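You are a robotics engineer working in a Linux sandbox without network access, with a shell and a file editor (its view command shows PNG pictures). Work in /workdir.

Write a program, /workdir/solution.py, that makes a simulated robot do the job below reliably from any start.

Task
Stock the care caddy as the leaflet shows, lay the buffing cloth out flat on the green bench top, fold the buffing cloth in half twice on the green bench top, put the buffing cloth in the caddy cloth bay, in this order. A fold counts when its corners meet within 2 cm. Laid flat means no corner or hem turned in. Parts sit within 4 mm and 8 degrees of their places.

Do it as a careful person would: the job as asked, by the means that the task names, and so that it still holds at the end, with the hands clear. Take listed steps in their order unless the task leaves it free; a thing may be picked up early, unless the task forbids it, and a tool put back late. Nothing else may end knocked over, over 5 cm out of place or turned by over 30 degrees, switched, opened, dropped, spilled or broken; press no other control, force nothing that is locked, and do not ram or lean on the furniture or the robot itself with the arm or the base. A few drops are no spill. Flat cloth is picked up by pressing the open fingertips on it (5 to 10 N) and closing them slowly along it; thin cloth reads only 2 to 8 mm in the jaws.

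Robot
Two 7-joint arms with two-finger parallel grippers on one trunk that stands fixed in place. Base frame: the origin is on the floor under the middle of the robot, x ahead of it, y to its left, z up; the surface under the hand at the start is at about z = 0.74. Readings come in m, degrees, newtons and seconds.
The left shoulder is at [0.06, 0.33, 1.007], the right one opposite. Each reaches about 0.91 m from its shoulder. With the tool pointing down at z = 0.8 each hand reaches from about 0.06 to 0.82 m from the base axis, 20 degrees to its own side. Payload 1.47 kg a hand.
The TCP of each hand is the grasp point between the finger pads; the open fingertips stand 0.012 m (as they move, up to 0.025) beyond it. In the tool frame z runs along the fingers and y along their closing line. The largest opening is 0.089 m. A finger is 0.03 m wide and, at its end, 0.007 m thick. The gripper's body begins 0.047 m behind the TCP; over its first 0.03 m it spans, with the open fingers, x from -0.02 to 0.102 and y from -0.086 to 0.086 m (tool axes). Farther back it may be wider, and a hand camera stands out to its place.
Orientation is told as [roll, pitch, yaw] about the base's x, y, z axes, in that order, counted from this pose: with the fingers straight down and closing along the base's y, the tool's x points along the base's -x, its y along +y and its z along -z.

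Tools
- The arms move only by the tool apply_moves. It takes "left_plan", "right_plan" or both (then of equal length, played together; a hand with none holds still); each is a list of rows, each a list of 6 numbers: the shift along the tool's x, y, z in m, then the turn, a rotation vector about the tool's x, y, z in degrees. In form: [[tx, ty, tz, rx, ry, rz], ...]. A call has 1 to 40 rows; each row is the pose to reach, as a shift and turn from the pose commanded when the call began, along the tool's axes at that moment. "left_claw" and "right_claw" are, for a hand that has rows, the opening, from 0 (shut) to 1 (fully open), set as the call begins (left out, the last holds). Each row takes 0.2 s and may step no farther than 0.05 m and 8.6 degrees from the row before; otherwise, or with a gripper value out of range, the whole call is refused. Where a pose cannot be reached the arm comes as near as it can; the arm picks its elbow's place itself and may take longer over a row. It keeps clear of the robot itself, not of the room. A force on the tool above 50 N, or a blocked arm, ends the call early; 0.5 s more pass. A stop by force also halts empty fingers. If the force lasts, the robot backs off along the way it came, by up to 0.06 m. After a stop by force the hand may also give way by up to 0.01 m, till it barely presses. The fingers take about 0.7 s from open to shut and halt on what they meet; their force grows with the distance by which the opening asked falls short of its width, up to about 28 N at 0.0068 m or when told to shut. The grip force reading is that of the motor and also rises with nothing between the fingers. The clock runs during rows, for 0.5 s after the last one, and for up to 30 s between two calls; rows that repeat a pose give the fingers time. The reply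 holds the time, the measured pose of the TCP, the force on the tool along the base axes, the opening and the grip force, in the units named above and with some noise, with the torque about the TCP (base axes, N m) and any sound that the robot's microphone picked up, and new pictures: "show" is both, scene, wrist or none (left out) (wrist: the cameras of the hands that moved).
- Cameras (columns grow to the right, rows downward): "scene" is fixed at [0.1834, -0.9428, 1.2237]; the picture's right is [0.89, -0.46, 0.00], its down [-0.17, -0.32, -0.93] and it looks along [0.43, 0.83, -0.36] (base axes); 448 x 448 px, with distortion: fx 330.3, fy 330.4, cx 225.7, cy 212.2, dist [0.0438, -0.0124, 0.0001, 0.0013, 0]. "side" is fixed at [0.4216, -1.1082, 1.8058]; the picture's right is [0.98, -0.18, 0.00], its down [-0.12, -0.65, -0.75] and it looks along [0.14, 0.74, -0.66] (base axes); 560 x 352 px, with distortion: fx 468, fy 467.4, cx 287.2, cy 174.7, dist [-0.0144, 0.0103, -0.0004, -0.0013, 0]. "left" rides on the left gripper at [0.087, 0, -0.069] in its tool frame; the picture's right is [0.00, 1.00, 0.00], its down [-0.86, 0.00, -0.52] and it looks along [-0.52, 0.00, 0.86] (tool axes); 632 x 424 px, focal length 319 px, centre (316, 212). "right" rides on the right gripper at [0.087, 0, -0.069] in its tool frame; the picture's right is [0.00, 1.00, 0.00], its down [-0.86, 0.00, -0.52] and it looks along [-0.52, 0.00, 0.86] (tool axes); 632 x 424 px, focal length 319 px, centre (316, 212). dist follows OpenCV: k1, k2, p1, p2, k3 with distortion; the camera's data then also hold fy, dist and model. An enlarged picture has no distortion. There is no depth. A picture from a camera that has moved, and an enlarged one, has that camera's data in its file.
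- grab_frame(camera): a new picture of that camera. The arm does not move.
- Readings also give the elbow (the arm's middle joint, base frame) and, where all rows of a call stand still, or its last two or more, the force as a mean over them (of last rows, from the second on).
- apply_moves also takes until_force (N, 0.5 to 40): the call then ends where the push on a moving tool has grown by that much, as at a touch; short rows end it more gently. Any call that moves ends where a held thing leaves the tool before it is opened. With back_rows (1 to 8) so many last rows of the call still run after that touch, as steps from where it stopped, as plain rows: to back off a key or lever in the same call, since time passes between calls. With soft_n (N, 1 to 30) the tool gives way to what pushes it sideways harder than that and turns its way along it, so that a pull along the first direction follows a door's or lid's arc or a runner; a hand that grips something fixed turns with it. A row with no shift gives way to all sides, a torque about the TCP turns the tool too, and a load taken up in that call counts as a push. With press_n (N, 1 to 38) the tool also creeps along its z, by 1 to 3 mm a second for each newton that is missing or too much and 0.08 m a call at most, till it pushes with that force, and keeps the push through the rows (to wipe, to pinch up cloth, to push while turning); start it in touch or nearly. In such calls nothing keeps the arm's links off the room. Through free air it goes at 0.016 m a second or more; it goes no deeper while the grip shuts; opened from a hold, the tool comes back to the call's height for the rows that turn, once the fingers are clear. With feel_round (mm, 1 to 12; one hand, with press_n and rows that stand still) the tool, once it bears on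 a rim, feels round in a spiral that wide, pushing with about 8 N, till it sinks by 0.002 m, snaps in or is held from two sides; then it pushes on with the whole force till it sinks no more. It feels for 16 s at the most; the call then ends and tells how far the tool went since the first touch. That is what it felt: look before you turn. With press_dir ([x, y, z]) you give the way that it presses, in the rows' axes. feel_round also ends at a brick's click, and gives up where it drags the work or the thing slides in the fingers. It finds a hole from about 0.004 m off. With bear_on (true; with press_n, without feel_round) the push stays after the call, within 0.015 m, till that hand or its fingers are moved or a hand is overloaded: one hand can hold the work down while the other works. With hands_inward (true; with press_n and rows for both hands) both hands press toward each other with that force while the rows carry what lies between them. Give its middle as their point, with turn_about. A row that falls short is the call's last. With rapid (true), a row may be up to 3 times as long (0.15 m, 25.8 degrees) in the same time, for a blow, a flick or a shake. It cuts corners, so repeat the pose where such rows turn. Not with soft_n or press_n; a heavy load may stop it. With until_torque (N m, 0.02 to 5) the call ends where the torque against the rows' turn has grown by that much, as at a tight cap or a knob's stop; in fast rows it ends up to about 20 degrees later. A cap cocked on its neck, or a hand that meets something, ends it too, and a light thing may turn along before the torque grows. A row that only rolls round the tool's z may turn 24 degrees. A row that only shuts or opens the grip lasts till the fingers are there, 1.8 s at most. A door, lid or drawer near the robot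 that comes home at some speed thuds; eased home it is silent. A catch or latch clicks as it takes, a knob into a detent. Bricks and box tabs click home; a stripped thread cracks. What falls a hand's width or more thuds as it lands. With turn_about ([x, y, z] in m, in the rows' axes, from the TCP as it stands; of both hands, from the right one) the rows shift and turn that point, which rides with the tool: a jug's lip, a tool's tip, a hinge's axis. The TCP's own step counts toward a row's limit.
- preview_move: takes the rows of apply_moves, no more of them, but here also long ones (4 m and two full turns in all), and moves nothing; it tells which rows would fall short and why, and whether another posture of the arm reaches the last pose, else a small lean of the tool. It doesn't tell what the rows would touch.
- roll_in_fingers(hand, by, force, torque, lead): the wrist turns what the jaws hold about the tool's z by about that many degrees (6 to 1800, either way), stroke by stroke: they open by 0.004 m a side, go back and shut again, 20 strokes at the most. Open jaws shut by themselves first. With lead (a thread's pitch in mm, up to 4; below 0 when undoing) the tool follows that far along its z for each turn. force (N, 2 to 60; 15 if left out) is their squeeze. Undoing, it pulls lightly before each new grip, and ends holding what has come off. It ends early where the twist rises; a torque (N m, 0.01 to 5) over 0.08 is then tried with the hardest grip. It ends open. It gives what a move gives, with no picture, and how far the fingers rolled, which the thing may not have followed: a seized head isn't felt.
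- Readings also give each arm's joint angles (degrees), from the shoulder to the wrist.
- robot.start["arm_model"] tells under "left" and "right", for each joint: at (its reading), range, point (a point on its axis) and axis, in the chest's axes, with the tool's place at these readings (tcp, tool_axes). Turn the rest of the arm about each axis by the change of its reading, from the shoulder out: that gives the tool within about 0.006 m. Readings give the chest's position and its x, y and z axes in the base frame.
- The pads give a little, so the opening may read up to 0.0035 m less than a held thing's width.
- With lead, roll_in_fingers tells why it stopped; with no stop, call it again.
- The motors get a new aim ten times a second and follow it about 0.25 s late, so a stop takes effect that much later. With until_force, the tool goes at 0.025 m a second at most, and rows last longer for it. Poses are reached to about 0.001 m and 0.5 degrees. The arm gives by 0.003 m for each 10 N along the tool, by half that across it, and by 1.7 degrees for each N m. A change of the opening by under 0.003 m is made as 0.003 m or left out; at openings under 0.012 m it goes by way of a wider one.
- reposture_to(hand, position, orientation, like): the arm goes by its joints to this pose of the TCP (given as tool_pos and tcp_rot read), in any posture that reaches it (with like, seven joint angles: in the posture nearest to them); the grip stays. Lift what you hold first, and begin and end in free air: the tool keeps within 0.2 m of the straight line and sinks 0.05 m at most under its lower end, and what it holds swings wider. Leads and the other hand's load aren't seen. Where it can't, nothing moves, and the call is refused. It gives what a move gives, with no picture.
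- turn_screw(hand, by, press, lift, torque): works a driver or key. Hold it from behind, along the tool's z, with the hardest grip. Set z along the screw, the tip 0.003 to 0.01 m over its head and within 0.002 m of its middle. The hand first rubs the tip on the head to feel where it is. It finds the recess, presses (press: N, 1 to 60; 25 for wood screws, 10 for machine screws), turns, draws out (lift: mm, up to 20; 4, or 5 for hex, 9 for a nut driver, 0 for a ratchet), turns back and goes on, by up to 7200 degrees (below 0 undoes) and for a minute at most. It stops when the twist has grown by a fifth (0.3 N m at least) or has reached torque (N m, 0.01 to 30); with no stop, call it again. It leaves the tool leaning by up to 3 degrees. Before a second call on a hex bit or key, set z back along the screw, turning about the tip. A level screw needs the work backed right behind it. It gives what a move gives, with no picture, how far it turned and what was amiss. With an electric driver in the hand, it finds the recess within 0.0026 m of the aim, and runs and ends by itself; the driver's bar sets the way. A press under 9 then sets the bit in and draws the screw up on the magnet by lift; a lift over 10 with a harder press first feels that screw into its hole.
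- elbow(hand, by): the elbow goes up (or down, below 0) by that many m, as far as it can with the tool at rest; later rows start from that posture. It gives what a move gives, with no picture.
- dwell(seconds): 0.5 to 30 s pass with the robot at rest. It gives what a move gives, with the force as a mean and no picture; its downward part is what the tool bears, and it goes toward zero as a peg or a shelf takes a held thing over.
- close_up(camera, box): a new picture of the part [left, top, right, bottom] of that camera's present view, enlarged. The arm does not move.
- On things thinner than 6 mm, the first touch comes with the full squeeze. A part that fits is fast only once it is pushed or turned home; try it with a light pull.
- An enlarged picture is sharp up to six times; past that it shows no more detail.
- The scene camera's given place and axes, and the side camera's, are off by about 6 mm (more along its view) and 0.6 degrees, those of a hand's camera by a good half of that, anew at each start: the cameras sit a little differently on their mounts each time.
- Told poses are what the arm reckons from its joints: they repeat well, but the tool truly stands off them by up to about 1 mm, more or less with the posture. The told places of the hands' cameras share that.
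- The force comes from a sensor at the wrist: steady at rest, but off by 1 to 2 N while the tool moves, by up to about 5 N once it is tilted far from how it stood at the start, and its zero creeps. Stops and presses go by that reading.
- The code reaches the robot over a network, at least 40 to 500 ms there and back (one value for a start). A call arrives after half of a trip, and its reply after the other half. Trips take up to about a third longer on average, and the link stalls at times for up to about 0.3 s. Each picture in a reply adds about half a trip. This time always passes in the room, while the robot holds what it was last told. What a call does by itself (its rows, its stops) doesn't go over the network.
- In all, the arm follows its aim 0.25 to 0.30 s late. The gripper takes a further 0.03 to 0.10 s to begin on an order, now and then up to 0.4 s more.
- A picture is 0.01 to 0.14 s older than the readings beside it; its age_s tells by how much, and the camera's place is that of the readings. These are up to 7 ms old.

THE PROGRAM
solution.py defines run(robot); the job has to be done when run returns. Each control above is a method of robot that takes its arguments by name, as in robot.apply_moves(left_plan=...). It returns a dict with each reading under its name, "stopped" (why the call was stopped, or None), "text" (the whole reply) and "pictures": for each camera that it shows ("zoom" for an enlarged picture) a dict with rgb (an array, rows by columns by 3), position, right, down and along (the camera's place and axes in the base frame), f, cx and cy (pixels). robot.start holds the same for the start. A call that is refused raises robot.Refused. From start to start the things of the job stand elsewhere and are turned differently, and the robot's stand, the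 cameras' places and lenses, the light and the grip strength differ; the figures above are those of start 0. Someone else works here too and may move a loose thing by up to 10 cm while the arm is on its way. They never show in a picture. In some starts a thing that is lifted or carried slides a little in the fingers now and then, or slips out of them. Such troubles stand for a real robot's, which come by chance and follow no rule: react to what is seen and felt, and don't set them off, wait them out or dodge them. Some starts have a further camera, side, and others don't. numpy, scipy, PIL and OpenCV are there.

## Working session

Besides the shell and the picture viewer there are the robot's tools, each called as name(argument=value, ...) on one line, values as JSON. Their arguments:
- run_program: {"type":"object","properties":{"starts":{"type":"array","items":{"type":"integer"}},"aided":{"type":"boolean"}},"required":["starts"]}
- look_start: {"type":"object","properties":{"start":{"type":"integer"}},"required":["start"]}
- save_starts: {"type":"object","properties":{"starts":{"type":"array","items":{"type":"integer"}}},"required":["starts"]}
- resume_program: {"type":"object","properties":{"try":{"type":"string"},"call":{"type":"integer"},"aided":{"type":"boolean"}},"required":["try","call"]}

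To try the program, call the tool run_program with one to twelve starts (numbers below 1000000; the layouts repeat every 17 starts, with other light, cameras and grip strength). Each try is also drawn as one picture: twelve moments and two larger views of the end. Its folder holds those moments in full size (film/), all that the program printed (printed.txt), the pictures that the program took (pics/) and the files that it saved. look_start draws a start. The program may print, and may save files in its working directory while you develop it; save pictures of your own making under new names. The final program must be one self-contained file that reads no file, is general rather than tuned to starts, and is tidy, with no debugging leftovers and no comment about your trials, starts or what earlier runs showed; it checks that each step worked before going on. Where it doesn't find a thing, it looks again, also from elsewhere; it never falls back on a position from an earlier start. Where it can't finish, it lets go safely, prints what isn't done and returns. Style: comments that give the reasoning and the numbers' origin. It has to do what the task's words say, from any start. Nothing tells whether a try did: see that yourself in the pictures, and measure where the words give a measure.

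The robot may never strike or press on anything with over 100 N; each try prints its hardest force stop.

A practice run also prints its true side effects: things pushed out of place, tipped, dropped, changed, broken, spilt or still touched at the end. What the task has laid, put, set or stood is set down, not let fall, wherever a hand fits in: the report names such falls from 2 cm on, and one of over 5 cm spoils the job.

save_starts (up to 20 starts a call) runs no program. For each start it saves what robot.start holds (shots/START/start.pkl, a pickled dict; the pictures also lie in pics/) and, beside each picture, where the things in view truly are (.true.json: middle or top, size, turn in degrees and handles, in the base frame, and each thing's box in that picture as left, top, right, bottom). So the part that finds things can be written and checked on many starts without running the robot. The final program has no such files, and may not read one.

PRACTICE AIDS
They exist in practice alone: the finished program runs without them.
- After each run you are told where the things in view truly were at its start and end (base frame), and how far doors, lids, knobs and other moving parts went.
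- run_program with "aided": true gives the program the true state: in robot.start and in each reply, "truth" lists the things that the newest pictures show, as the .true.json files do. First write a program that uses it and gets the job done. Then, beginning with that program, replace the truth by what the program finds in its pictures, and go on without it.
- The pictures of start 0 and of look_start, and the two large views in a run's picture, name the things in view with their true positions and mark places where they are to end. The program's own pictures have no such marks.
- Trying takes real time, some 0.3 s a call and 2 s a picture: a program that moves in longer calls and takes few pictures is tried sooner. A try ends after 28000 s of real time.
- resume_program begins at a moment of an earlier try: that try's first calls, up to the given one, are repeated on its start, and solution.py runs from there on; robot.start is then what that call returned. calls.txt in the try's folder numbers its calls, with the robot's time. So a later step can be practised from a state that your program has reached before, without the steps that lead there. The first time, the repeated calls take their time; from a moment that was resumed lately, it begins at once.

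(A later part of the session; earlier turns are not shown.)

```bash
cd /workdir; sed -n 400,830p dev/g_cloth.py
```

```text
        return True

    def tips(self, outline):
        """The outline's tips. Where a fold ends it may look like a corner, so what is known counts for more."""
        tips = outline.tips()
        for tip in tips if len(self.known) else ():
            tip.merit = 1.0 if np.linalg.norm((self.known - tip.point)[:, :2], axis=1).min() < 0.025 else 0.1 * tip.merit
        return tips

    # -- finding two corners of a hem -----------------------------------------------------
    def trails(self, hand):
        """Ways for the fingertips to trail the hanging cloth across the bench, the best first."""
        high, head = BENCH + self.DRAWN + 0.02, at((max(self.near + 0.19, 0.5), self.right + 0.315), BENCH + 0.016)
        tail = at((max(self.near + 0.08, 0.42), self.right - 0.035), high)
        if hand == "right":
            return [[at(self.middle + (0, 0.1, 0), high), at(tail + (0.05, 0.05, 0), head[2])]]
        combed = [at((max(self.front - 0.08, self.edge - 0.025, 0.19), self.right - 0.12), z) for z in (high, BENCH + 0.16)]
        return [combed + [head]] * self.variant("comb", 1) + [[tail, head - (0.06, 0, 0)]]

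    def draw_out(self, outline):
        """One hand lifts the cloth by what looks most like a corner, and trails it across the bench.
        The left one keeps its hold then; the right one only brings it within the other's reach."""
        def rating(tip):
            tries = sum(np.linalg.norm(tip.point - point) < 0.02 for point in self.spent)
            return tip.merit + 3 * np.linalg.norm(tip.point - outline.centre) - 1.5 * tries

        places = [(tip.point, bearing(tip.inward), tip.merit) for tip in sorted(self.tips(outline), key=rating, reverse=True)]
        for hand in HANDS:
            self.bench.park(OTHER[hand])
            for (place, inward, merit), trail, askew in itertools.product(places[:5] + [(outline.centre, 0, 0)],
                                                                          self.trails(hand), (0, 45, -45, 90)):
                point = outline.bite(place, inward + askew, self.BITE)
                if point is None:
                    continue
                point[2] = self.bench.caddy.height(point)
                points = [point, at(point, BENCH + 0.2)] + trail
                routes = [self.route(hand, points, inward + askew + side, wrap(170 - inward - askew - side)) for side in (90, -90)]
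                plan = self.plan({hand: sorted(filter(None, routes), key=lambda path: round(path[1][1][2, 2], 1))})
                if plan is None:
                    continue
                self.debug("trail", [], place, (askew / 1e3, merit, len(trail) / 1e3))
                self.spent.append(place)
                if self.pinch(*plan, self.LIGHT):
                    self.way, self.cornered = unit(at(trail[-1] - trail[0], 0)), [hand] * bool(merit > 0.5)
                    self.joins, self.opened = 0, False
                    self.moved(at(trail[-1] - 0.19 * self.way, BENCH))
                    self.carry(part_of(plan[0], 2, None), step=0.04)
                    self.debug("trailed", [hand])
                    if hand == "right":
                        self.set_down()
                return
        raise Failed("no hand can get at the cloth")

    def take_second(self, outline):
        """One hand holds the cloth, which has trailed behind it. What trailed farthest is one of its own corners,
        and lies smooth: the other hand takes that, and both lay it down. Hung from any point and such a corner,
        the cloth lands as a triangle. Its apex is the corner next to that one, so the second time they have a hem."""
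        (keeper,), taker, self.joins = self.holding, OTHER[self.holding[0]], self.joins + 1
        held = at(self.fingertip(keeper), outline.z)
        tips = sorted((tip for tip in outline.tips() if np.linalg.norm(tip.point - held) > 0.165),
                      key=lambda tip: (tip.point - held) @ self.way - 0.08 * tip.merit)
        self.debug("drawn", [keeper], *[(tip.merit, np.linalg.norm(tip.point - held), (held - tip.point) @ self.way) for tip in tips[:4]])
        for tip in tips[:2] if self.held() and outline.area < 0.64 * SIDE ** 2 and self.joins < 6 else ():
            tries = sum(np.linalg.norm(tip.point - point) < 0.03 for point in self.spent)
            plan = tries < 2 and (held - tip.point) @ self.way > 0.09 and self.join_plan(outline, tip)
            if plan:
                paths, joints = plan
                self.debug("join", [], tip.point, (tip.merit,))
                self.spent.append(tip.point)
                self.carry({keeper: paths[keeper][1:2]})
                self.rig.swing_elbow(keeper, joints[keeper])
                if self.pinch({taker: paths[taker]}, joints, self.LIGHT, thickest=1.0 if tries else self.SINGLE):
                    self.cornered.append(taker)
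                    self.stretch_and_lay(paths)
                return
        self.bench.park(taker)
        if self.rest and self.held():
            self.unroll(self.rest)
        self.set_down()

    def join_plan(self, outline, tip):
        """A plan for the free hand to take that tip, and for both to lay the cloth; or None."""
        rig, (keeper,), taker = self.rig, self.holding, OTHER[self.holding[0]]
        held, yaw = at(self.fingertip(keeper), BENCH + 0.012), bearing(-rig.pose(keeper)[1][:, 0])
        line = bearing(tip.point - held) + 180 * (keeper == "right")        # from the left hand to the right one
        if self.rest and np.linalg.norm(tip.point - held) < 0.3:
            twist, courses = self.twist(tip, line), self.courses(heading(0))
            closings = [self.closing(tip, line, askew) + twist for askew in (0, 45)]
        else:
            # The half of the triangle that hangs nearer to the robot will lie on top. The pleat is made along its hem.
            twist, end = 0, np.clip(self.near + 0.21, 0.53, 0.65)
            courses = [(self.edge, end - back, 0.18) for back in (0, 0.03)]       # 0.18 m of a triangle hang
            courses += [(max(end - back - 0.22, self.near - 0.02), end - back) for back in (0, 0.03)]
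            closings = [line + by * (1 if taker == "right" else -1) for by in (-45, 0, 90)]
        pinches = [(outline.bite(tip.point, closing, self.BITE), closing) for closing in closings]
        pinches = sorted((p for p in pinches if p[0] is not None), key=lambda p: max(np.linalg.norm(p[0] - tip.point), 0.052))
        for (pinch, closing), least in itertools.product(pinches, (0, 10)):
            lean = {"partner": line + 180 * (taker == "right") + twist, "least": least} if least else {}
            if not self.plan({keeper: [[rig.pose(keeper)] * 2], taker: self.routes(taker, [at(pinch, BENCH)], closing, **lean)}):
                continue
            ends, turned = {keeper: held, taker: at(pinch, BENCH)}, wrap(-90 - line)
            for course in courses:
                points = self.lay_points([ends[hand] for hand in HANDS], *course)
                taking = self.routes(taker, points[taker], closing, turned - twist, **lean)
                keeping = (self.route(keeper, points[keeper], yaw, turned + by, (0.01, 0.02)) for by in (0, 35, -35))
                plan = taking and self.plan({keeper: [path[1:2] + path[1:] for path in keeping if path], taker: taking})
                if plan:
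                    return plan
        return None

    # -- laying it out flat -----------------------------------------------------------
    def pairs(self, outline):
        """Pairs of tips that may be the ends of a hem, one for the left hand and one for the right; the likeliest first."""
        rated, mostly_open = [], outline.area > 0.6 * SIDE ** 2
        for a, b in itertools.permutations(self.tips(outline), 2):
            way, length = unit(b.point - a.point), np.linalg.norm(b.point - a.point)
            if way[1] > 0.15 or length < 0.16:
                continue
            angles = np.degrees(np.arccos(np.clip([a.inward @ way, -b.inward @ way], -1, 1)))
            angles *= np.sign(cross2(way, np.array([a.inward, b.inward]))) * np.sign(cross2(way, outline.centre - a.point))
            across = cross2(way, outline.points - a.point[:2])
            beyond = min(across.max(), -across.min())       # a hem has all of the cloth on one side
            hem = np.exp(-(max(abs(length - 0.28) - 0.02, 0) / 0.03) ** 2 - (((angles - 45) / 40) ** 2).sum() - (beyond / 0.05) ** 2)
            merits = (0.1 + a.merit) * (0.1 + b.merit)
            if mostly_open:
                # Laid by its near hem, it is turned over, and what was tucked under
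                # comes out. A side that lies straight and is short ends at a fold.
                merits *= (1 - 0.7 * unit((a.point + b.point) / 2 - outline.centre)[0]) * np.interp(length, (0.245, 0.275), (0.15, 1))
            tries = sum(np.linalg.norm(tip.point - point) < 0.03 for tip in (a, b) for point in self.spent)
            if hem > 0.01 if mostly_open else hem > 0.15 and max(a.merit, b.merit) > 0.5 and tries < 2:
                rated.append((merits * hem * 0.6 ** tries * (1 - 0.3 * way[1]), a, b))
        return [pair for _, *pair in sorted(rated, key=lambda r: -r[0])]

    def courses(self, way):
        """Courses on which to lay the cloth along that way, the best first: the x at which it begins to
        come down, and the x at which the fingertips land. As far apart as what hangs, they land it taut."""
        courses = [(self.near + back, self.near + back + travel) for back, travel in ((0, 0.25), (0, 0.22), (0.02, 0.2), (0.03, 0.16))]
        if way[0] < 0:
            return [(end + 0.06, start + 0.08) for start, end in courses]
        return [(self.edge, self.near + 0.25), (self.edge, self.near + 0.22)] + courses

    def lay_points(self, pinches, start, end, hanging=HANGING):
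        """Where the fingertips go that pinch at these points. Side by side they lift
        the cloth till it hangs free, and trail it on that course into its place."""
        left, right = pinches
        way, lap = np.sign(end - start), start < self.front
        stages = [(max(start, self.near), self.HANGING + 0.028)]
        stages += [(start, self.HANGING + 0.028), (start, hanging - 0.05)] if lap else [(start + 0.005 * way, self.HANGING + 0.01)]
        stages += [(end, max(self.HANGING - abs(end - start), 0) + 0.035), (end, 0.016), (end + 0.075 * way, 0.009)]
        span = np.linalg.norm(right - left) * heading(90)
        y = self.right + 0.015 - max(span[1] - 0.26, 0) / 2
        stages = [np.array([x, y - self.aside * (x < end), BENCH + z]) for x, z in stages]
        shift = stages[0] + span / 2 - (left + right) / 2
        return {hand: [point, at(point + 0.25 * shift, BENCH + 0.12)] + [stage + side * span for stage in stages]
                for hand, point, side in zip(HANDS, pinches, (1, 0))}

    @staticmethod
    def twist(tip, line):
        """By how much the hem at an own corner runs off the line between the hands."""
        return (tip.merit > 0.3) * np.clip(wrap(bearing(tip.inward) - line - 45, 90), -30, 30)

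    @staticmethod
    def closing(tip, line, askew):
        """The heading along which the fingers close at an end of a hem. Pleats that run along the hem
        let the cloth hang as a plain sheet; the more they are `askew` to it, the more they turn its sides in."""
        return line + np.copysign(90 - askew, wrap(bearing(tip.inward) - line, 180))

    def lay_plan(self, outline, tips, askew, course):
        """A plan for laying the cloth by these tips, or None."""
        line = bearing(tips[1].point - tips[0].point)
        twists = [self.twist(tip, line) for tip in tips]
        closings = [self.closing(tip, line, askew) + twist for tip, twist in zip(tips, twists)]
        pinches = [outline.bite(tip.point, closing, self.BITE) for tip, closing in zip(tips, closings)]
        if any(point is None for point in pinches):
            return None
        points = self.lay_points([at(point, BENCH) for point in pinches], *course)
        close = np.linalg.norm(pinches[1] - pinches[0]) < 0.215 and askew == 0      # upright, the wrists need that much
        routes = {}
        for hand, closing, twist, partner in zip(HANDS[::-1], closings[::-1], twists[::-1], (line + 180, line)):
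            lean = {"partner": partner + twist, "least": 10} if close else {}
            routes[hand] = self.routes(hand, points[hand], closing, wrap(-90 - line) - twist, **lean)
            if not routes[hand]:
                return None
        return self.plan(routes)

    def lay_out(self, outline):
        """Take a hem in both hands, draw it taut, and lay the cloth down. False if no hem shows or none is in reach."""
        for a, b in self.pairs(outline)[:5]:
            way = heading(180 * (cross2(b.point - a.point, outline.centre - a.point) < 0))
            for askew, course in itertools.product((0, 45), self.courses(way)):
                plan = self.lay_plan(outline, (a, b), askew, course)
                if plan is not None:
                    self.debug("chose", [], a.point, b.point, (a.merit, b.merit), (askew / 1e3, way[0] / 1e3, abs(course[1] - course[0])))
                    self.spent += [a.point, b.point]
                    # Where it lies double, a light pinch may get the top layer alone, and the rest falls open.
                    opened = outline.area > 0.6 * SIDE ** 2
                    if self.pinch(*plan, self.PRESS if opened else self.LIGHT):
                        self.opened, self.joins = opened, 0
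                        self.cornered = [hand for merit, hand in sorted(zip((a.merit, b.merit), HANDS)) if merit > 0.5 and not opened]
                        self.stretch_and_lay(plan[0])
                    return True
        return False

    def stretch_and_lay(self, paths):
        """Lift the cloth; the left hand draws it taut, as far as the wall lets it; then both lay it
        down. Unless they have a hem between them, a hand that has a corner keeps its hold."""
        rig, (pos, rot) = self.rig, paths["left"][3]
        self.moved(self.middle)
        self.way = heading(180 * (paths["right"][-1][0][0] < paths["right"][3][0][0]))

        def widened(by):
            return {"left": [(p + (0, by, 0), r) for p, r in paths["left"][3:]], "right": paths["right"][3:]}

        def possible(paths):
            return all(self.clear(pose, 0.02) for pose in paths["left"][-3:]) and rig.rehearse(paths, choices=4)

        self.carry(part_of(paths, 2, 4), step=0.03)
        most = min(1.3 * SIDE - (pos[1] - paths["right"][3][0][1]), 0.2)
        most = next((by for by in np.arange(most, 0, -0.02) if possible(widened(by))), 0.0)
        if most and self.held() and rig.prepare({"left": widened(most)["left"][:1]}):
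            rig.go("left", pos + (0, most, 0), rot, step=0.005, until_force=2.0)
        self.debug("stretched", HANDS)
        # Eased by 4 mm, the hem lands straight but not under strain.
        paths = widened(max(rig.pose("left")[0][1] - pos[1] - 0.004, 0))
        rig.prepare(paths)
        self.carry(part_of(paths, 0, -2), step=0.03)
        self.carry(part_of(paths, -2, -1))
        cornered = [hand for hand in self.cornered if self.PLEAT < rig.opening(hand) < self.SINGLE + 0.001]
        hem = len(cornered) == 2 and np.linalg.norm(self.fingertip("left") - self.fingertip("right")) < SIDE - 0.01
        self.cornered = [] if hem else cornered[-1:]
        self.rest = {hand: paths[hand] for hand in self.cornered}
        self.unroll({hand: paths[hand] for hand in HANDS if hand not in self.cornered})

    def shift(self, outline, leeway):
        """Slide the open cloth into its place and square it up, under two fingertips set wide
        apart. False if it is there, give or take the leeway (twice that toward the open sides)."""
        off = np.array([outline.points.min(0) + SIDE / 2, outline.points.max(0) - SIDE / 2]) - self.middle[:2]
        if self.shifts > 2 or off[0].min() > -leeway and off[1].max() < 2 * leeway:
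            return False
        centre, _, angle = cv2.minAreaRect(outline.points.astype(np.float32))
        centre, turned, opening = at(centre, BENCH), -wrap(angle, 90), 0.07
        way = unit(self.middle - centre)
        # They stand ahead of its middle, so that most of it is pulled.
        for ahead, closing in itertools.product((0.06, 0), (90, 0)):
            points = [centre + ahead * way, self.middle + turn(UP, np.radians(turned)) @ (ahead * way)]
            plan = self.plan_for_one(points, closing - turned / 2, turned, (opening, opening), turning=(1, 2))
            if plan is not None:
                (hand, (_, start, end)), = plan[0].items()
                self.debug("shift", [], self.middle - centre, (turned / 1e3,))
                self.spot, self.shifts = self.middle, self.shifts + 1
                self.press_on(*plan, bite=opening, press=5)
                self.rig.go(hand, self.rig.pose(hand)[0] + end[0] - start[0], end[1], step=0.01, degrees=3, anyway=True, press_n=5)
                self.lift_off()
                return True
        return False

    def wipe(self, outline):
        """Wipe out what hems show turned in, two at once if both hands get there. One finger holds the cloth
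        down; the other goes outward as the hand opens, meets the hem and pushes it over. That draws ridges
        out too. False if nothing shows but where it was wiped in vain, or if it was twice in a row."""
        vain = [places for places, area in self.wiped if outline.area < area + 0.015 * SIDE ** 2]
        flaps = [(point, way) for point, way in outline.flaps()
                 if len(vain) < 2 and all(np.linalg.norm(point - outline.middle - place) > 0.05 for place in sum(vain, []))]
        options = [dict(zip(HANDS, pair)) for pair in itertools.permutations(flaps[:4], 2) if pair[0][0][1] > pair[1][0][1] + 0.17]
        options += [{hand: flap} for flap in flaps for hand in HANDS[::-1]]
        openings = (0.013, 0.033, 0.052, 0.068, 0.08, FULL_OPENING)
        for aside, strokes in itertools.product((0, 35, -35), options):
            routes = {hand: self.routes(hand, [at(point + by * heading(way + aside), BENCH) for by in (0, 0.038)], way + aside,
                                        openings=(openings[0], openings[-1])) for hand, (point, way) in strokes.items()}
            if "right" not in strokes and routes["left"]:
                self.bench.park("right")
            plan = self.plan(routes)
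            if plan is not None:
                self.debug("wipe", [], *[(*point[:2], (way + aside) / 1e3) for point, way in strokes.values()])
                self.wiped.append(([point - outline.middle for point, _ in strokes.values()], outline.area))
                stays = {hand: -heading(way + aside) for hand, (_, way) in strokes.items()}
                higher, steep = self.variant("higher", (0.0012, 0.03))

                def tipped(hand, opening):
                    """So that the finger that holds bears more than the one that wipes."""
                    return turn(np.cross(UP, stays[hand]), min(higher / (opening + 0.007), steep)) @ plan[0][hand][1][1]

                paths = {hand: [(pos + tip_length(0.01) * (rot - tipped(hand, 0))[:, 2], tipped(hand, 0)) for pos, rot in path[:2]]
                         for hand, path in plan[0].items()}
                self.press_on(paths, plan[1], bite=openings[0], press=5)
                self.slide(stays, openings, 5, tipped)
                self.lift_off()
                return True
        return False

    # -- folding and putting away -------------------------------------------------------
    def fold_points(self, left, right, bite, combed):
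        """Where the fingertips go that pinch at these points, lift the cloth till both halves
        hang, come side by side and trail it down again. Then the fold faces away from the robot."""
        hanging, layers = (SIDE - bite) / 2, 2 * 2 ** self.folds
        high, end = hanging + 0.03, self.near + hanging + (0.015 if combed else 0.07)
        low, over = self.variant("z%d" % layers, {2: (0.016, 0.01), 4: (0.026, 0.024)}[layers])
        stages = [(self.edge, high), (self.edge, hanging - 0.04)] if combed else [(self.near, high), (self.near + 0.02, hanging)]
        stages += [(end, 0.035), (end, low), (end + bite / 2 + self.variant("on", 0.022), over)]
        half = np.linalg.norm(left - right) / 2
        stages = [at((x, self.right + 0.02 + half - self.aside * (x < end)), BENCH + z) for x, z in stages]
        lifted, midway = (left + right) / 2 + high * UP, unit(unit(left - right) + heading(90))
        return {hand: [point, point + high * UP, (lifted + stages[0]) / 2 + side * midway] + [stage + side * heading(90) for stage in stages]
                for hand, point, side in zip(HANDS, (left, right), (half, -half))}

    def fold(self, outline):
        """Both hands pinch up the cloth's middle line at its ends, so each corner hangs straight below a hand."""
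        middles = outline.middles()
        lines = [pair for ends in (middles[0::2], middles[1::2]) for pair in (ends, ends[::-1])]
        lines = [(a, b) for a, b in lines if (a - b)[1] > -0.05 and (not self.folds or np.linalg.norm(a - b) < 0.75 * SIDE)]
        # Two layers take a wider bite to buckle. Across the strip the wrists have to lean apart.
        bite, press, thinnest, leans = ((self.BITE, self.PRESS, self.PLEAT, (0,)),
                                        (self.variant("bite2", 0.065), self.variant("press2", 13), 0.0028, (12, 16, 20)))[self.folds]
        for combed, least, (left, right) in itertools.product(self.variant("combs", (True, False)), leans,
                                                              sorted(lines, key=lambda ends: (ends[1] - ends[0])[1])):
            line, turned = unit(left - right), wrap(90 - bearing(left - right))
            # The fingers stand 2 mm within the sides. The half that will lie beneath
            # is given a little more, which it takes up in the bend at the fingertips.
            bias = self.variant("bias%d" % (self.folds + 1), (0.001, 0.003)[self.folds]) * np.cross(UP, line)
            points = self.fold_points(at(left - 0.017 * line + bias, BENCH), at(right + 0.017 * line + bias, BENCH), bite, combed)
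            plan = self.plan({hand: self.routes(hand, points[hand], -turned, turned, (bite, 0.02), turning=(2, 4),
                                                **{"partner": partner - turned, "least": least} if least else {})
                              for hand, partner in zip(HANDS, (-90, 90))})
            if plan is None:
                continue
            paths = plan[0]
            self.debug(("fold", "again")[self.folds], [], (turned / 1e3, combed / 1e3, least / 1e3))
            if self.pinch(*plan, press, thinnest, bite=bite):
                self.moved(at(np.mean([path[-2] for path in points.values()], 0) - (0.05, 0, 0), BENCH))
                self.spines = [turn(UP, np.radians(turned)) @ spine for spine in self.spines[:self.folds]] + [heading(0)]
                self.folds += 1
                self.carry(part_of(paths, 2, -2), step=0.03)
                self.carry(part_of(paths, -2, -1))
                self.unroll(paths, pat=True)
            return True
        return False

    def put_away(self, outline):
        """Lift the folded cloth by a deep bite at a fold, the last one if it can be, which wraps all the layers. Hanging,
        they fan out. So their hems are drawn over the caddy's rim, which combs them together, and trailed into the bay.
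        It comes in from the front, where the opening hand stays clear of the bottles."""
        self.bench.check_caddy()
        caddy, corners, middles = self.bench.caddy, outline.quadrangle()[0], outline.middles()
        bay, way = caddy.point(Caddy.BAY, Caddy.BAY_FLOOR), heading(np.degrees(caddy.pose[2]))
        taken = self.variant("taken3", 0.055)
        rim, end, hanging = at(bay - Caddy.BAY_HALF * way, Caddy.TOP), bay + (SIDE / 4 - taken) * way, SIDE / 2 - taken
        comb = rim + (hanging - self.variant("lap", 0.015)) * UP
        # At the end of its reach, the hand cannot open with both fingertips down.
        for spine, (spread, raised) in itertools.product(self.spines[::-1], ((taken, 0), (0.025, 0.006))):
            i = np.argmax(middles @ spine)
            edge, out = at(middles[i], BENCH), unit(np.cross(corners[i] - corners[i - 1], UP))
            points = [self.scoop_point(edge, -out, taken), edge - (taken + 0.02) * out + 0.06 * UP,
                      edge - (taken + 0.06) * out + (hanging + 0.045) * UP, comb - 0.05 * way, comb + 0.04 * way,
                      rim + (hanging + 0.003) * (0.8 * way + 0.6 * UP), end - 0.015 * way + 0.045 * UP, end + spread / 2 * way + raised * UP]
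            # It turns when the cloth hangs free.
            plan = self.plan_for_one(points, bearing(out), wrap(bearing(way) - bearing(out)), (taken + self.BESIDE, spread), turning=(3, 4))
            if plan is not None:
                (hand, path), = plan[0].items()
                self.debug("away", [], edge, (len(plan[0].get("left", ())) / 1e3, bearing(out) / 1e3))
                if self.scoop(plan, {hand: -out}, taken, 4):
                    self.moved(bay)
                    self.carry({hand: path[2:-1] + [(path[-1][0] - spread / 2 * way + 0.012 * UP, path[-1][1])]})
                    self.debug("laid", self.holding)
                    self.rig.grip(hand, 0, rows=4, press_n=3)
                    self.slide({hand: -way}, np.linspace(0.005, spread, 4), 3)
                    self.lift_off()
                return True
        return False

    def in_bay(self, outline):
        caddy = self.bench.caddy
        local = (np.c_[outline.points, np.zeros(len(outline.points))] - caddy.point(Caddy.BAY, 0)) @ turn(UP, caddy.pose[2])
        return np.abs(local).max() < Caddy.BAY_HALF + 0.002

    # -- the whole of it ----------------------------------------------------------------
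    def advance(self, outline):
        """Make the move that this look calls for. True if none is left."""
        folds = self.folds or 0
        if self.holding:
            self.take_second(outline)
            return False
        if self.neat(outline, folds) and (folds < 2 or self.stacked(outline)):
            if folds == 2 and self.in_bay(outline):
                return True
            if not folds and self.shift(outline, 0.022):
                return False
            self.folds, self.misses = folds, self.misses + 1
            moved = self.misses < 5 and (self.fold if folds < 2 else self.put_away)(outline)
        else:
            moved = (folds < 2 and outline.area > (0.72 if self.opened else 0.85) * SIDE ** 2 / 2 ** folds
                     and (not folds and self.shift(outline, 0.04) or self.wipe(outline)))
        if not moved:       # a fold that came out untidy, or lies out of reach, is opened and laid flat again
            if folds and outline.area < 1.15 * SIDE ** 2 / 2 ** folds:
                self.known = self.loose_corners(outline)
            self.folds = None
            if not (self.lay_out(outline) or outline.area > 0.6 * SIDE ** 2 and self.shift(outline, 0.022)):
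                self.draw_out(outline)
        return False

    def stow(self):
        for _ in range(self.variant("rounds", 60)):
            try:
                outline = self.look()
                self.debug("sides", [], outline)
                if self.advance(outline):
                    return
            except (Failed, self.rig.robot.Refused) as trouble:
                print(f"With the cloth: {trouble}.")
                self.set_down()
                self.bench.stand_back()
        self.set_down()
        raise Failed("the cloth is not folded and in its bay")
```

```bash
cd /workdir; cat dev/a_motion.py
```

```text
import contextlib
import itertools

import cv2
import numpy as np
from scipy import ndimage, optimize
from scipy.spatial.distance import cdist
from scipy.spatial.transform import Rotation

HANDS = ("left", "right")
OTHER = {"left": "right", "right": "left"}
UP = np.array([0.0, 0.0, 1.0])
BENCH = 0.74                                # height of the bench top, as given

# ---------------------------------------------------------------------------
# The hand, from the robot's description
# ---------------------------------------------------------------------------
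FINGERS_DOWN = np.diag([-1.0, 1.0, -1.0])   # tool axes at roll = pitch = yaw = 0
FULL_OPENING = 0.089
CAMERA_AT = np.array([0.087, 0.0, -0.069])  # in the tool's frame


class Failed(Exception):
    """A step could not be done; the text says which."""


def tip_length(opening):
    """How far the fingertips stand beyond the TCP. They swing on links, from
    0.012 m when open to 0.025 m (the values between: touched on the bench)."""
    return float(np.interp(opening, [0.0, 0.022, 0.044, 0.067, 0.089],
                           [0.0242, 0.025, 0.0237, 0.0195, 0.012]))


def hand_boxes(opening):
    """The hand as boxes (two corners each, tool frame), measured in pictures
    of one hand taken by the other. The first ten are the fingers and their links."""
    tip, pad = tip_length(opening), opening / 2
    finger = [(0.0, 0.008, 0.008), (0.008, 0.040, 0.014), (0.040, 0.052, 0.024),
              (0.052, 0.064, 0.033), (0.064, 0.095, 0.044)]     # from and to (behind the tip), thickness
    boxes = [[(-0.016, side * pad, tip - end), (0.016, side * (pad + thick), tip - start)]
             for side in (1, -1) for start, end, thick in finger]
    boxes += [[(-0.024, -0.053, -0.100), (0.030, 0.053, -0.047)],     # body
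              [(-0.038, -0.053, -0.190), (0.038, 0.053, -0.100)],
              [(-0.058, -0.016, -0.122), (-0.030, 0.016, -0.080)],    # box on its back
              [(0.030, -0.006, -0.130), (0.075, 0.006, -0.090)],      # the camera and its stalk
              [(0.073, -0.016, -0.100), (0.112, 0.016, -0.063)]]
    return np.array(boxes)


def box_points(box, spacing):
    """Points on a box's faces, corners included, at most `spacing` apart."""
    counts = np.ceil(np.abs(box[1] - box[0]) / spacing).astype(int) + 1
    index = np.indices(counts).reshape(3, -1).T
    index = index[((index == 0) | (index == counts - 1)).any(1)]
    return box[0] + index / (counts - 1) * (box[1] - box[0])


def hand_points(opening, spacing=0.011):
    return np.vstack([box_points(box, spacing) for box in hand_boxes(opening)])


class Block:
    """An obstacle: a box whose upright edges are rounded by `radius`, so also a cylinder."""

    def __init__(self, centre, axes, half, radius=0.0):
        self.centre, self.axes, self.half, self.radius = centre, axes, np.array(half), radius

    def points(self):
        return self.centre + box_points(np.array([-self.half, self.half]), 0.05) @ self.axes.T

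    def distance(self, points):
        beyond = np.maximum(np.abs((points - self.centre) @ self.axes) - self.half, 0)
        sideways = np.maximum(np.hypot(beyond[..., 0], beyond[..., 1]) - self.radius, 0)
        return np.hypot(sideways, beyond[..., 2])


def turn(axis, angle):
    """Rotation matrix about a unit axis, angle in radians (Rodrigues)."""
    x, y, z = axis
    cross = np.array([[0, -z, y], [z, 0, -x], [-y, x, 0]])
    return np.eye(3) + np.sin(angle) * cross + (1 - np.cos(angle)) * cross @ cross


def rotvec(matrix):
    return Rotation.from_matrix(matrix).as_rotvec()


def heading(degrees):
    """Level unit vector at that angle from the base's x."""
    return np.array([np.cos(np.radians(degrees)), np.sin(np.radians(degrees)), 0.0])


def bearing(vector):
    return float(np.degrees(np.arctan2(vector[1], vector[0])))


def wrap(degrees, period=360.0):
    return (degrees + period / 2) % period - period / 2


def unit(vector):
    return np.asarray(vector, float) / max(np.linalg.norm(vector), 1e-9)


def at(xy, z):
    return np.array([xy[0], xy[1], z], float)


def attitude(yaw, lean=0.0, toward=0.0):
    """Tool axes: fingers down, turned by yaw, then leant so that the tips
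    swing by `lean` degrees toward the heading `toward`."""
    return (turn(np.cross(heading(toward), UP), np.radians(lean))
            @ turn(UP, np.radians(yaw)) @ FINGERS_DOWN)


# ---------------------------------------------------------------------------
# Kinematics. The robot does not keep its arms off the room, so every path is
# first played through on this model.
# ---------------------------------------------------------------------------
class Chain:
    """One arm, built from robot.start["arm_model"]."""

    HAND = hand_points(0.06, spacing=0.035)

    def __init__(self, model, chest):
        self.zero = np.radians(model["at"])
        self.limits = np.radians(model["range"])
        self.points = np.array(model["point"]) + chest
        self.axes = np.array([unit(a) for a in model["axis"]])
        self.tcp = np.array(model["tcp"]) + chest
        self.tool = np.array(model["tool_axes"]).T
        self.shoulder = self.points[0]

    def forward(self, q):
        """TCP, tool axes, and each joint's point and axis at the angles q."""
        rot, shift = np.eye(3), np.zeros(3)
        points, axes = np.empty((7, 3)), np.empty((7, 3))
        for i in range(7):
            points[i] = rot @ self.points[i] + shift
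            axes[i] = rot @ self.axes[i]
            rot = rot @ turn(self.axes[i], q[i] - self.zero[i])
            shift = points[i] - rot @ self.points[i]
        return rot @ self.tcp + shift, rot @ self.tool, points, axes

    @staticmethod
    def swivel(points):
        """Angle of the elbow about the line shoulder-wrist; 0 is on top, and
        it grows toward the robot's left."""
        line = unit(points[4] - points[0])
        left = unit(np.cross(UP, line))
        elbow = points[3] - points[0]
        return np.arctan2(elbow @ left, elbow @ np.cross(line, left))

    def solve(self, q, pos, rot, swivel=None, rounds=8):
        """Joint angles for a pose by least-norm steps from q, which is how
        the robot itself picks its elbow. None if the pose is not reached."""
        q = np.array(q, float)
        for _ in range(rounds):
            p, r, points, axes = self.forward(q)
            error = np.r_[pos - p, rotvec(rot @ r.T)]
            jac = np.vstack([np.cross(axes, p - points).T, axes.T])
            if swivel is not None:
                now = self.swivel(points)
                slope = [(self.swivel(self.forward(q + 1e-4 * e)[2]) - now) / 1e-4
                         for e in np.eye(7)]
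                jac = np.vstack([jac, 0.2 * np.array(slope)])
                error = np.r_[error, 0.2 * (swivel - now)]
            if np.abs(error).max() < 3e-4:
                return q
            step = jac.T @ np.linalg.solve(jac @ jac.T + 1e-5 * np.eye(len(error)), error)
            q += step * min(1.0, 0.4 / np.abs(step).max())
        return None

    def posture(self, pos, rot, swivel, like=None):
        """Joint angles with the elbow above, swung by `swivel` (radians). The shoulder's three
        joints can put it there in two ways; the one is taken that is nearer to the angles `like`."""
        azimuth = np.radians(bearing(pos - self.shoulder))
        sense = self.axes[0][2]        # the left arm counts its odd joints the other way
        side = np.sign(swivel)
        seed = np.array([sense * (azimuth + 1.3 * side), 0.5 * abs(side),
                         -sense * 1.3 * side, 1.9, 0.0, 1.2, 0.0])
        r = self.forward(seed)[1]
        seed[6] = sense * np.arctan2(rot[:, 0] @ r[:, 1], rot[:, 0] @ r[:, 0])
        q = self.solve(seed, pos, rot, swivel, rounds=40)
        if q is None:
            return None
        twins = np.array([q, np.r_[q[0] + np.pi, -q[1], q[2] + np.pi, q[3:]]])
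        twins[:, 0::2] = wrap(twins[:, 0::2], 2 * np.pi)
        if like is None or np.argmin(np.abs(twins - like)[:, :3].sum(1)) == 0:
            return twins[0]
        return self.solve(twins[1], pos, rot, swivel)

    def spheres(self, q):
        """Centres and radii of spheres round the links and on the hand. The
        housings at the elbow stand 0.115 m out to one side, those at the wrist 0.08 m."""
        p, r, points, axes = self.forward(q)
        elbow, wrist = points[3], points[4]
        housing = elbow + 0.07 * axes[3]
        arm = [elbow, housing, points[2], 0.6 * housing + 0.4 * wrist, 0.3 * elbow + 0.7 * wrist,
               wrist + 0.035 * axes[5], wrist - 0.035 * axes[5], points[6]]
        return (np.vstack([arm, p - 0.21 * r[:, 2], p + self.HAND @ r.T]),
                np.r_[np.full(9, 0.048), np.zeros(len(self.HAND))])


def between(start, goal, share, spin):
    """The pose part of the way from start to goal. `spin` adds whole turns
    about the fingers' axis, to go round the way that joint 7 has room for."""
    (p0, r0), (p1, r1) = start, goal
    axis = np.cross(r0[:, 2], r1[:, 2])
    swing = np.arctan2(np.linalg.norm(axis), r0[:, 2] @ r1[:, 2])
    axis = unit(axis)
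    rest = (turn(axis, swing) @ r0).T @ r1
    twist = np.arctan2(rest[1, 0], rest[0, 0]) + 2 * np.pi * spin
    return (p0 + share * (p1 - p0), turn(axis, share * swing) @ r0 @ turn(UP, share * twist),
            np.degrees(np.hypot(swing, twist)))


class Rig:
    """The robot, moved by poses in the base frame."""

    # Swivels of the elbows to choose from, the usual one first. The left elbow leans inward, away
    # from the wall, and so far that the upper arm does not pass the upright, where it could flip.
    SWIVELS = {"left": np.radians([-30, -45, -37, -60, -15, -75, 20, 40]), "right": np.radians([0, -25, -50, 20])}
    # Room kept to the joints' ends (degrees): near them the robot swings its elbow.
    MARGIN = np.radians([[12, 12, 12, 22, 12, 12, 35], [12, 12, 12, 10, 12, 12, 35]])

    def __init__(self, robot):
        self.robot = robot
        self.now = robot.start
        chest = np.array(robot.start["chest position"])
        self.chain = {h: Chain(robot.start["arm_model"][h], chest) for h in HANDS}
        self.mount = {h: np.zeros(6) for h in HANDS}   # the cameras' errors, once measured
        self.light = {}                                # the green top's colour in each
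        self.wall_y = None
        self.obstacles = []      # Blocks that the whole arm keeps off

    def call(self, name, **args):
        reply = getattr(self.robot, name)(**args)
        if "left_tool_pos" in reply:
            self.now = reply
        return reply

    def pose(self, hand):
        rot = Rotation.from_euler("xyz", self.now[hand + "_tcp_rot"], degrees=True)
        return np.array(self.now[hand + "_tool_pos"]), rot.as_matrix() @ FINGERS_DOWN

    def joints(self):
        return {h: np.radians(self.now[h + "_joint angles"]) for h in HANDS}

    def opening(self, hand):
        return self.now[hand + "_gripper_width"]

    # -- planning -------------------------------------------------------------
    def off_the_room(self, centres, radii):
        """The least distance of these spheres from the wall and the obstacles."""
        wall = np.inf if self.wall_y is None else (self.wall_y - centres[:, 1] - radii).min()
        return min([wall] + [(block.distance(centres) - radii).min() for block in self.obstacles])

    def room(self, joints, hands):
        """The least distance of these arms from the wall, the obstacles and the other arm. The
        robot itself halts where a link comes within 0.03 m of the other arm, so that much is taken off."""
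        spheres = {h: self.chain[h].spheres(joints[h]) for h in HANDS}
        (left, left_radii), (right, right_radii) = spheres.values()
        link = (left_radii[:, None] + right_radii) > 0
        least = (cdist(left, right) - left_radii[:, None] - right_radii - np.where(link, 0.035, 0.012)).min()
        return min([least] + [self.off_the_room(*spheres[h]) for h in hands])

    def slack(self, joints, hands):
        """The least room that any joint has beyond its margin (radians). An upper arm that
        comes upright with the elbow bent sideways can flip over, so that counts as an end too."""
        least = np.inf
        for q, limits in ((joints[h], self.chain[h].limits) for h in hands):
            upright = max(abs(q[1]) - np.radians(15), 0.6 - abs(np.sin(q[2])))
            least = min(least, upright, (np.array([q - limits[:, 0], limits[:, 1] - q]) - self.MARGIN).min())
        return least

    def follow(self, joints, rows, lenient=False):
        """Joint angles after the hands' rows, or None if an arm falls short or comes
        too near a joint's end or an obstacle (unless it is leaving). What was planned
        is done leniently, as an elbow is never quite where the plan had it."""
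        slack = min(self.slack(joints, rows) - 0.03, 0) - 0.12 * lenient
        room = min(self.room(joints, rows) - 0.004, 0.008) - 0.004 * lenient
        joints = dict(joints)
        for poses in zip(*rows.values()):
            for hand, pose in zip(rows, poses):
                joints[hand] = self.chain[hand].solve(joints[hand], *pose)
                if joints[hand] is None:
                    return None
            if self.slack(joints, rows) < slack or self.room(joints, rows) < room:
                return None
        return joints

    def way(self, paths, joints=None, lenient=False):
        """The whole turns about the fingers (see `between`) with which the hands get along
        their paths, and the joint angles then; None for both if they can't."""
        joints = joints or self.joints()
        starts = {h: self.chain[h].forward(joints[h])[:2] for h in paths}
        for turns in itertools.product((0, 1, -1), repeat=len(paths)):
            spins = dict(zip(paths, turns))
            end = self.follow(joints, self.rows(starts, paths, 0.05, 12.0, spins), lenient)
            if end is not None:
                return spins, end
        return None, None

    def harmless(self, paths):
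        """Whether the arms touch nothing on these paths, though they may fall short or swing their elbows."""
        for hand, poses in self.rows({h: self.pose(h) for h in paths}, paths, 0.01, 4.0).items():
            chain, q = self.chain[hand], self.joints()[hand]
            least = min(self.off_the_room(*chain.spheres(q)) - 0.002, 0.02)
            for pose in poses:
                nearer = chain.solve(q, *pose)
                q = q if nearer is None else nearer
                if self.off_the_room(*chain.spheres(q)) < least:
                    return False
        return True

    def postures(self, poses, choices=None, room=0.012):
        """One after another, the joint angles that put these hands at their poses with that much room."""
        found = {h: {} for h in poses}
        orders = itertools.product(*(range(len(self.SWIVELS[h][:choices])) for h in poses))
        for order in sorted(orders, key=sum):
            joints = self.joints()
            for hand, i in zip(poses, order):
                if i not in found[hand]:
                    usual = found[hand].get(0)
                    q = self.chain[hand].posture(*poses[hand], self.SWIVELS[hand][i], usual)
                    # The elbow has to get there from its usual place without the upper arm passing the upright.
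                    found[hand][i] = None if i and q is not None and q[1] * usual[1] < 0 and abs(usual[1]) > 0.26 else q
                joints[hand] = found[hand][i]
                if found[hand].get(0) is None:      # out of reach, whatever the elbow does
                    return
            if all(q is not None for q in joints.values()):
                if self.slack(joints, poses) >= 0 and self.room(joints, poses) >= room:
                    yield joints

    def rehearsals(self, paths, choices=None, room=0.012):
        """One after another, the joint angles at the paths' first poses from which the hands get through the rest."""
        starts = {h: path[0] for h, path in paths.items()}
        rows = self.rows(starts, {h: path[1:] for h, path in paths.items()}, 0.06, 15.0)
        return (joints for joints in self.postures(starts, choices, room) if self.follow(joints, rows) is not None)

    def rehearse(self, paths, choices=None):
        return next(self.rehearsals(paths, choices), None)

    def fits(self, hand, poses):
        """Whether the hand, in its usual posture, can go through these poses."""
        return self.rehearse({hand: poses}, choices=1) is not None

    @staticmethod
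    def rows(starts, paths, step, degrees, spins=None):
        """The hands' paths, cut alike into rows of at most step and degrees."""
        here = dict(starts)
        rows = {h: [] for h in paths}
        for i in range(len(next(iter(paths.values())))):
            spin = {h: spins[h] if spins and i == 0 else 0 for h in paths}
            count = max(max(np.linalg.norm(paths[h][i][0] - here[h][0]) / step,
                            between(here[h], paths[h][i], 0, spin[h])[2] / degrees) for h in paths)
            count = max(1, int(np.ceil(count)))
            for h in paths:
                rows[h] += [between(here[h], paths[h][i], k / count, spin[h])[:2]
                            for k in range(1, count + 1)]
                here[h] = paths[h][i]
        return rows

    # -- moving ---------------------------------------------------------------
    def play(self, paths, step=0.04, degrees=8.0, hold=0, grip=None, anyway=False, **options):
        """Move the hands together through their lists of (position, axes).
        `anyway` is for short moves, such as letting go, that need not go well as long as they are harmless."""
        spins = self.way(paths)[0] or self.way(paths, lenient=True)[0]
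        if spins is None and not (anyway and self.harmless(paths)):
            raise Failed(f"there is no clear way for the {' and '.join(paths)} arm")
        starts = {h: self.pose(h) for h in paths}
        rows = {h: r + r[-1:] * hold for h, r in self.rows(starts, paths, step, degrees, spins).items()}
        for first in range(0, len(next(iter(rows.values()))), 40):
            for h in paths:
                pos, rot = starts[h]
                part = rows[h][first:first + 40]
                options[h + "_plan"] = [np.r_[(p - pos) @ rot, np.degrees(rotvec(rot.T @ r))].tolist()
                                        for p, r in part]
                if grip is not None:
                    options[h + "_claw"] = float(np.clip(grip / FULL_OPENING, 0, 1))
                starts[h] = part[-1]
            reply = self.call("apply_moves", **options)
            if reply["stopped"]:
                break
        return reply

    def go(self, hand, pos, rot=None, **options):
        rot = self.pose(hand)[1] if rot is None else rot
        return self.play({hand: [(np.asarray(pos, float), rot)]}, **options)

    def grip(self, hands, opening, rows=1, **options):
        """Set the opening (m) with the arms at rest."""
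        for h in [hands] if isinstance(hands, str) else hands:
            options[h + "_plan"] = [[0.0] * 6] * rows
            options[h + "_claw"] = float(np.clip(opening / FULL_OPENING, 0, 1))
        return self.call("apply_moves", **options)

    def swing_elbow(self, hand, goal=None, tolerance=8.0):
        """Bring the elbow to where it is at the joint angles `goal`, or to its usual place. The robot goes there
        by its joints; the tool then dips by 15 mm in a step of 25 degrees, or by 2.5 mm in one of 10. From a posture of
        another kind it swings wide, which is only done high above the things: False if it is not done for that reason."""
        chain, (pos, rot), joints = self.chain[hand], self.pose(hand), self.joints()
        now = chain.swivel(chain.forward(joints[hand])[2])
        swivel = self.SWIVELS[hand][0] if goal is None else chain.swivel(chain.forward(goal)[2])
        last = chain.posture(pos, rot, swivel, goal)
        if last is None or np.abs(last - joints[hand]).max() < np.radians(tolerance):
            return True
        if self.slack({**joints, hand: last}, [hand]) < -0.2 or self.room({**joints, hand: last}, [hand]) < 0:
            return True
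        steps, step = [joints[hand]], np.radians(10 if pos[2] < BENCH + 0.07 else 25)
        for value in np.linspace(now, swivel, int(np.ceil(abs(swivel - now) / step)) + 1)[1:-1]:
            q = chain.solve(steps[-1], pos, rot, value, rounds=30)
            if q is not None and self.slack({hand: q}, [hand]) > -0.15:
                steps.append(q)
        steps.append(last)
        for passed in (np.linspace(a, b, 9) for a, b in zip(steps, steps[1:])):
            swept = np.array([chain.spheres(q)[0][-len(chain.HAND):] for q in passed])
            room = min(self.room({**joints, hand: q}, [hand]) for q in passed)
            if np.abs(swept - swept[0]).max() > 0.03 and (swept[..., 2].min() < BENCH + 0.14 or room < -0.03):
                return False
        try:
            for q in steps[1:]:
                self.call("reposture_to", hand=hand, position=pos.tolist(),
                          orientation=list(self.now[hand + "_tcp_rot"]), like=np.degrees(q).tolist())
        except self.robot.Refused:
            pass        # nothing has moved then, and the next move is checked from where the elbow is
        return True

    def prepare(self, paths):
        """Swing the elbows, if need be, so that the hands get along these paths. False if they can't."""
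        if self.way(paths)[0] is not None:
            return True
        room = min(self.room(self.joints(), paths) - 0.004, 0.012)
        for joints in itertools.islice(self.rehearsals({h: [self.pose(h)] + p for h, p in paths.items()}, room=room), 3):
            for hand in paths:
                self.swing_elbow(hand, joints[hand], 2.0)
            if self.way(paths)[0] is not None:
                return True
        return self.way(paths, lenient=True)[0] is not None

    def insist(self, *choices, **options):
        """A short move that has to be made: the first of these paths that is clear, or else is harmless."""
        tests = (lambda paths: self.way(paths, lenient=True)[0], self.prepare, self.harmless)
        return self.play(next((paths for test in tests for paths in choices if test(paths)), choices[0]), anyway=True, **options)
```

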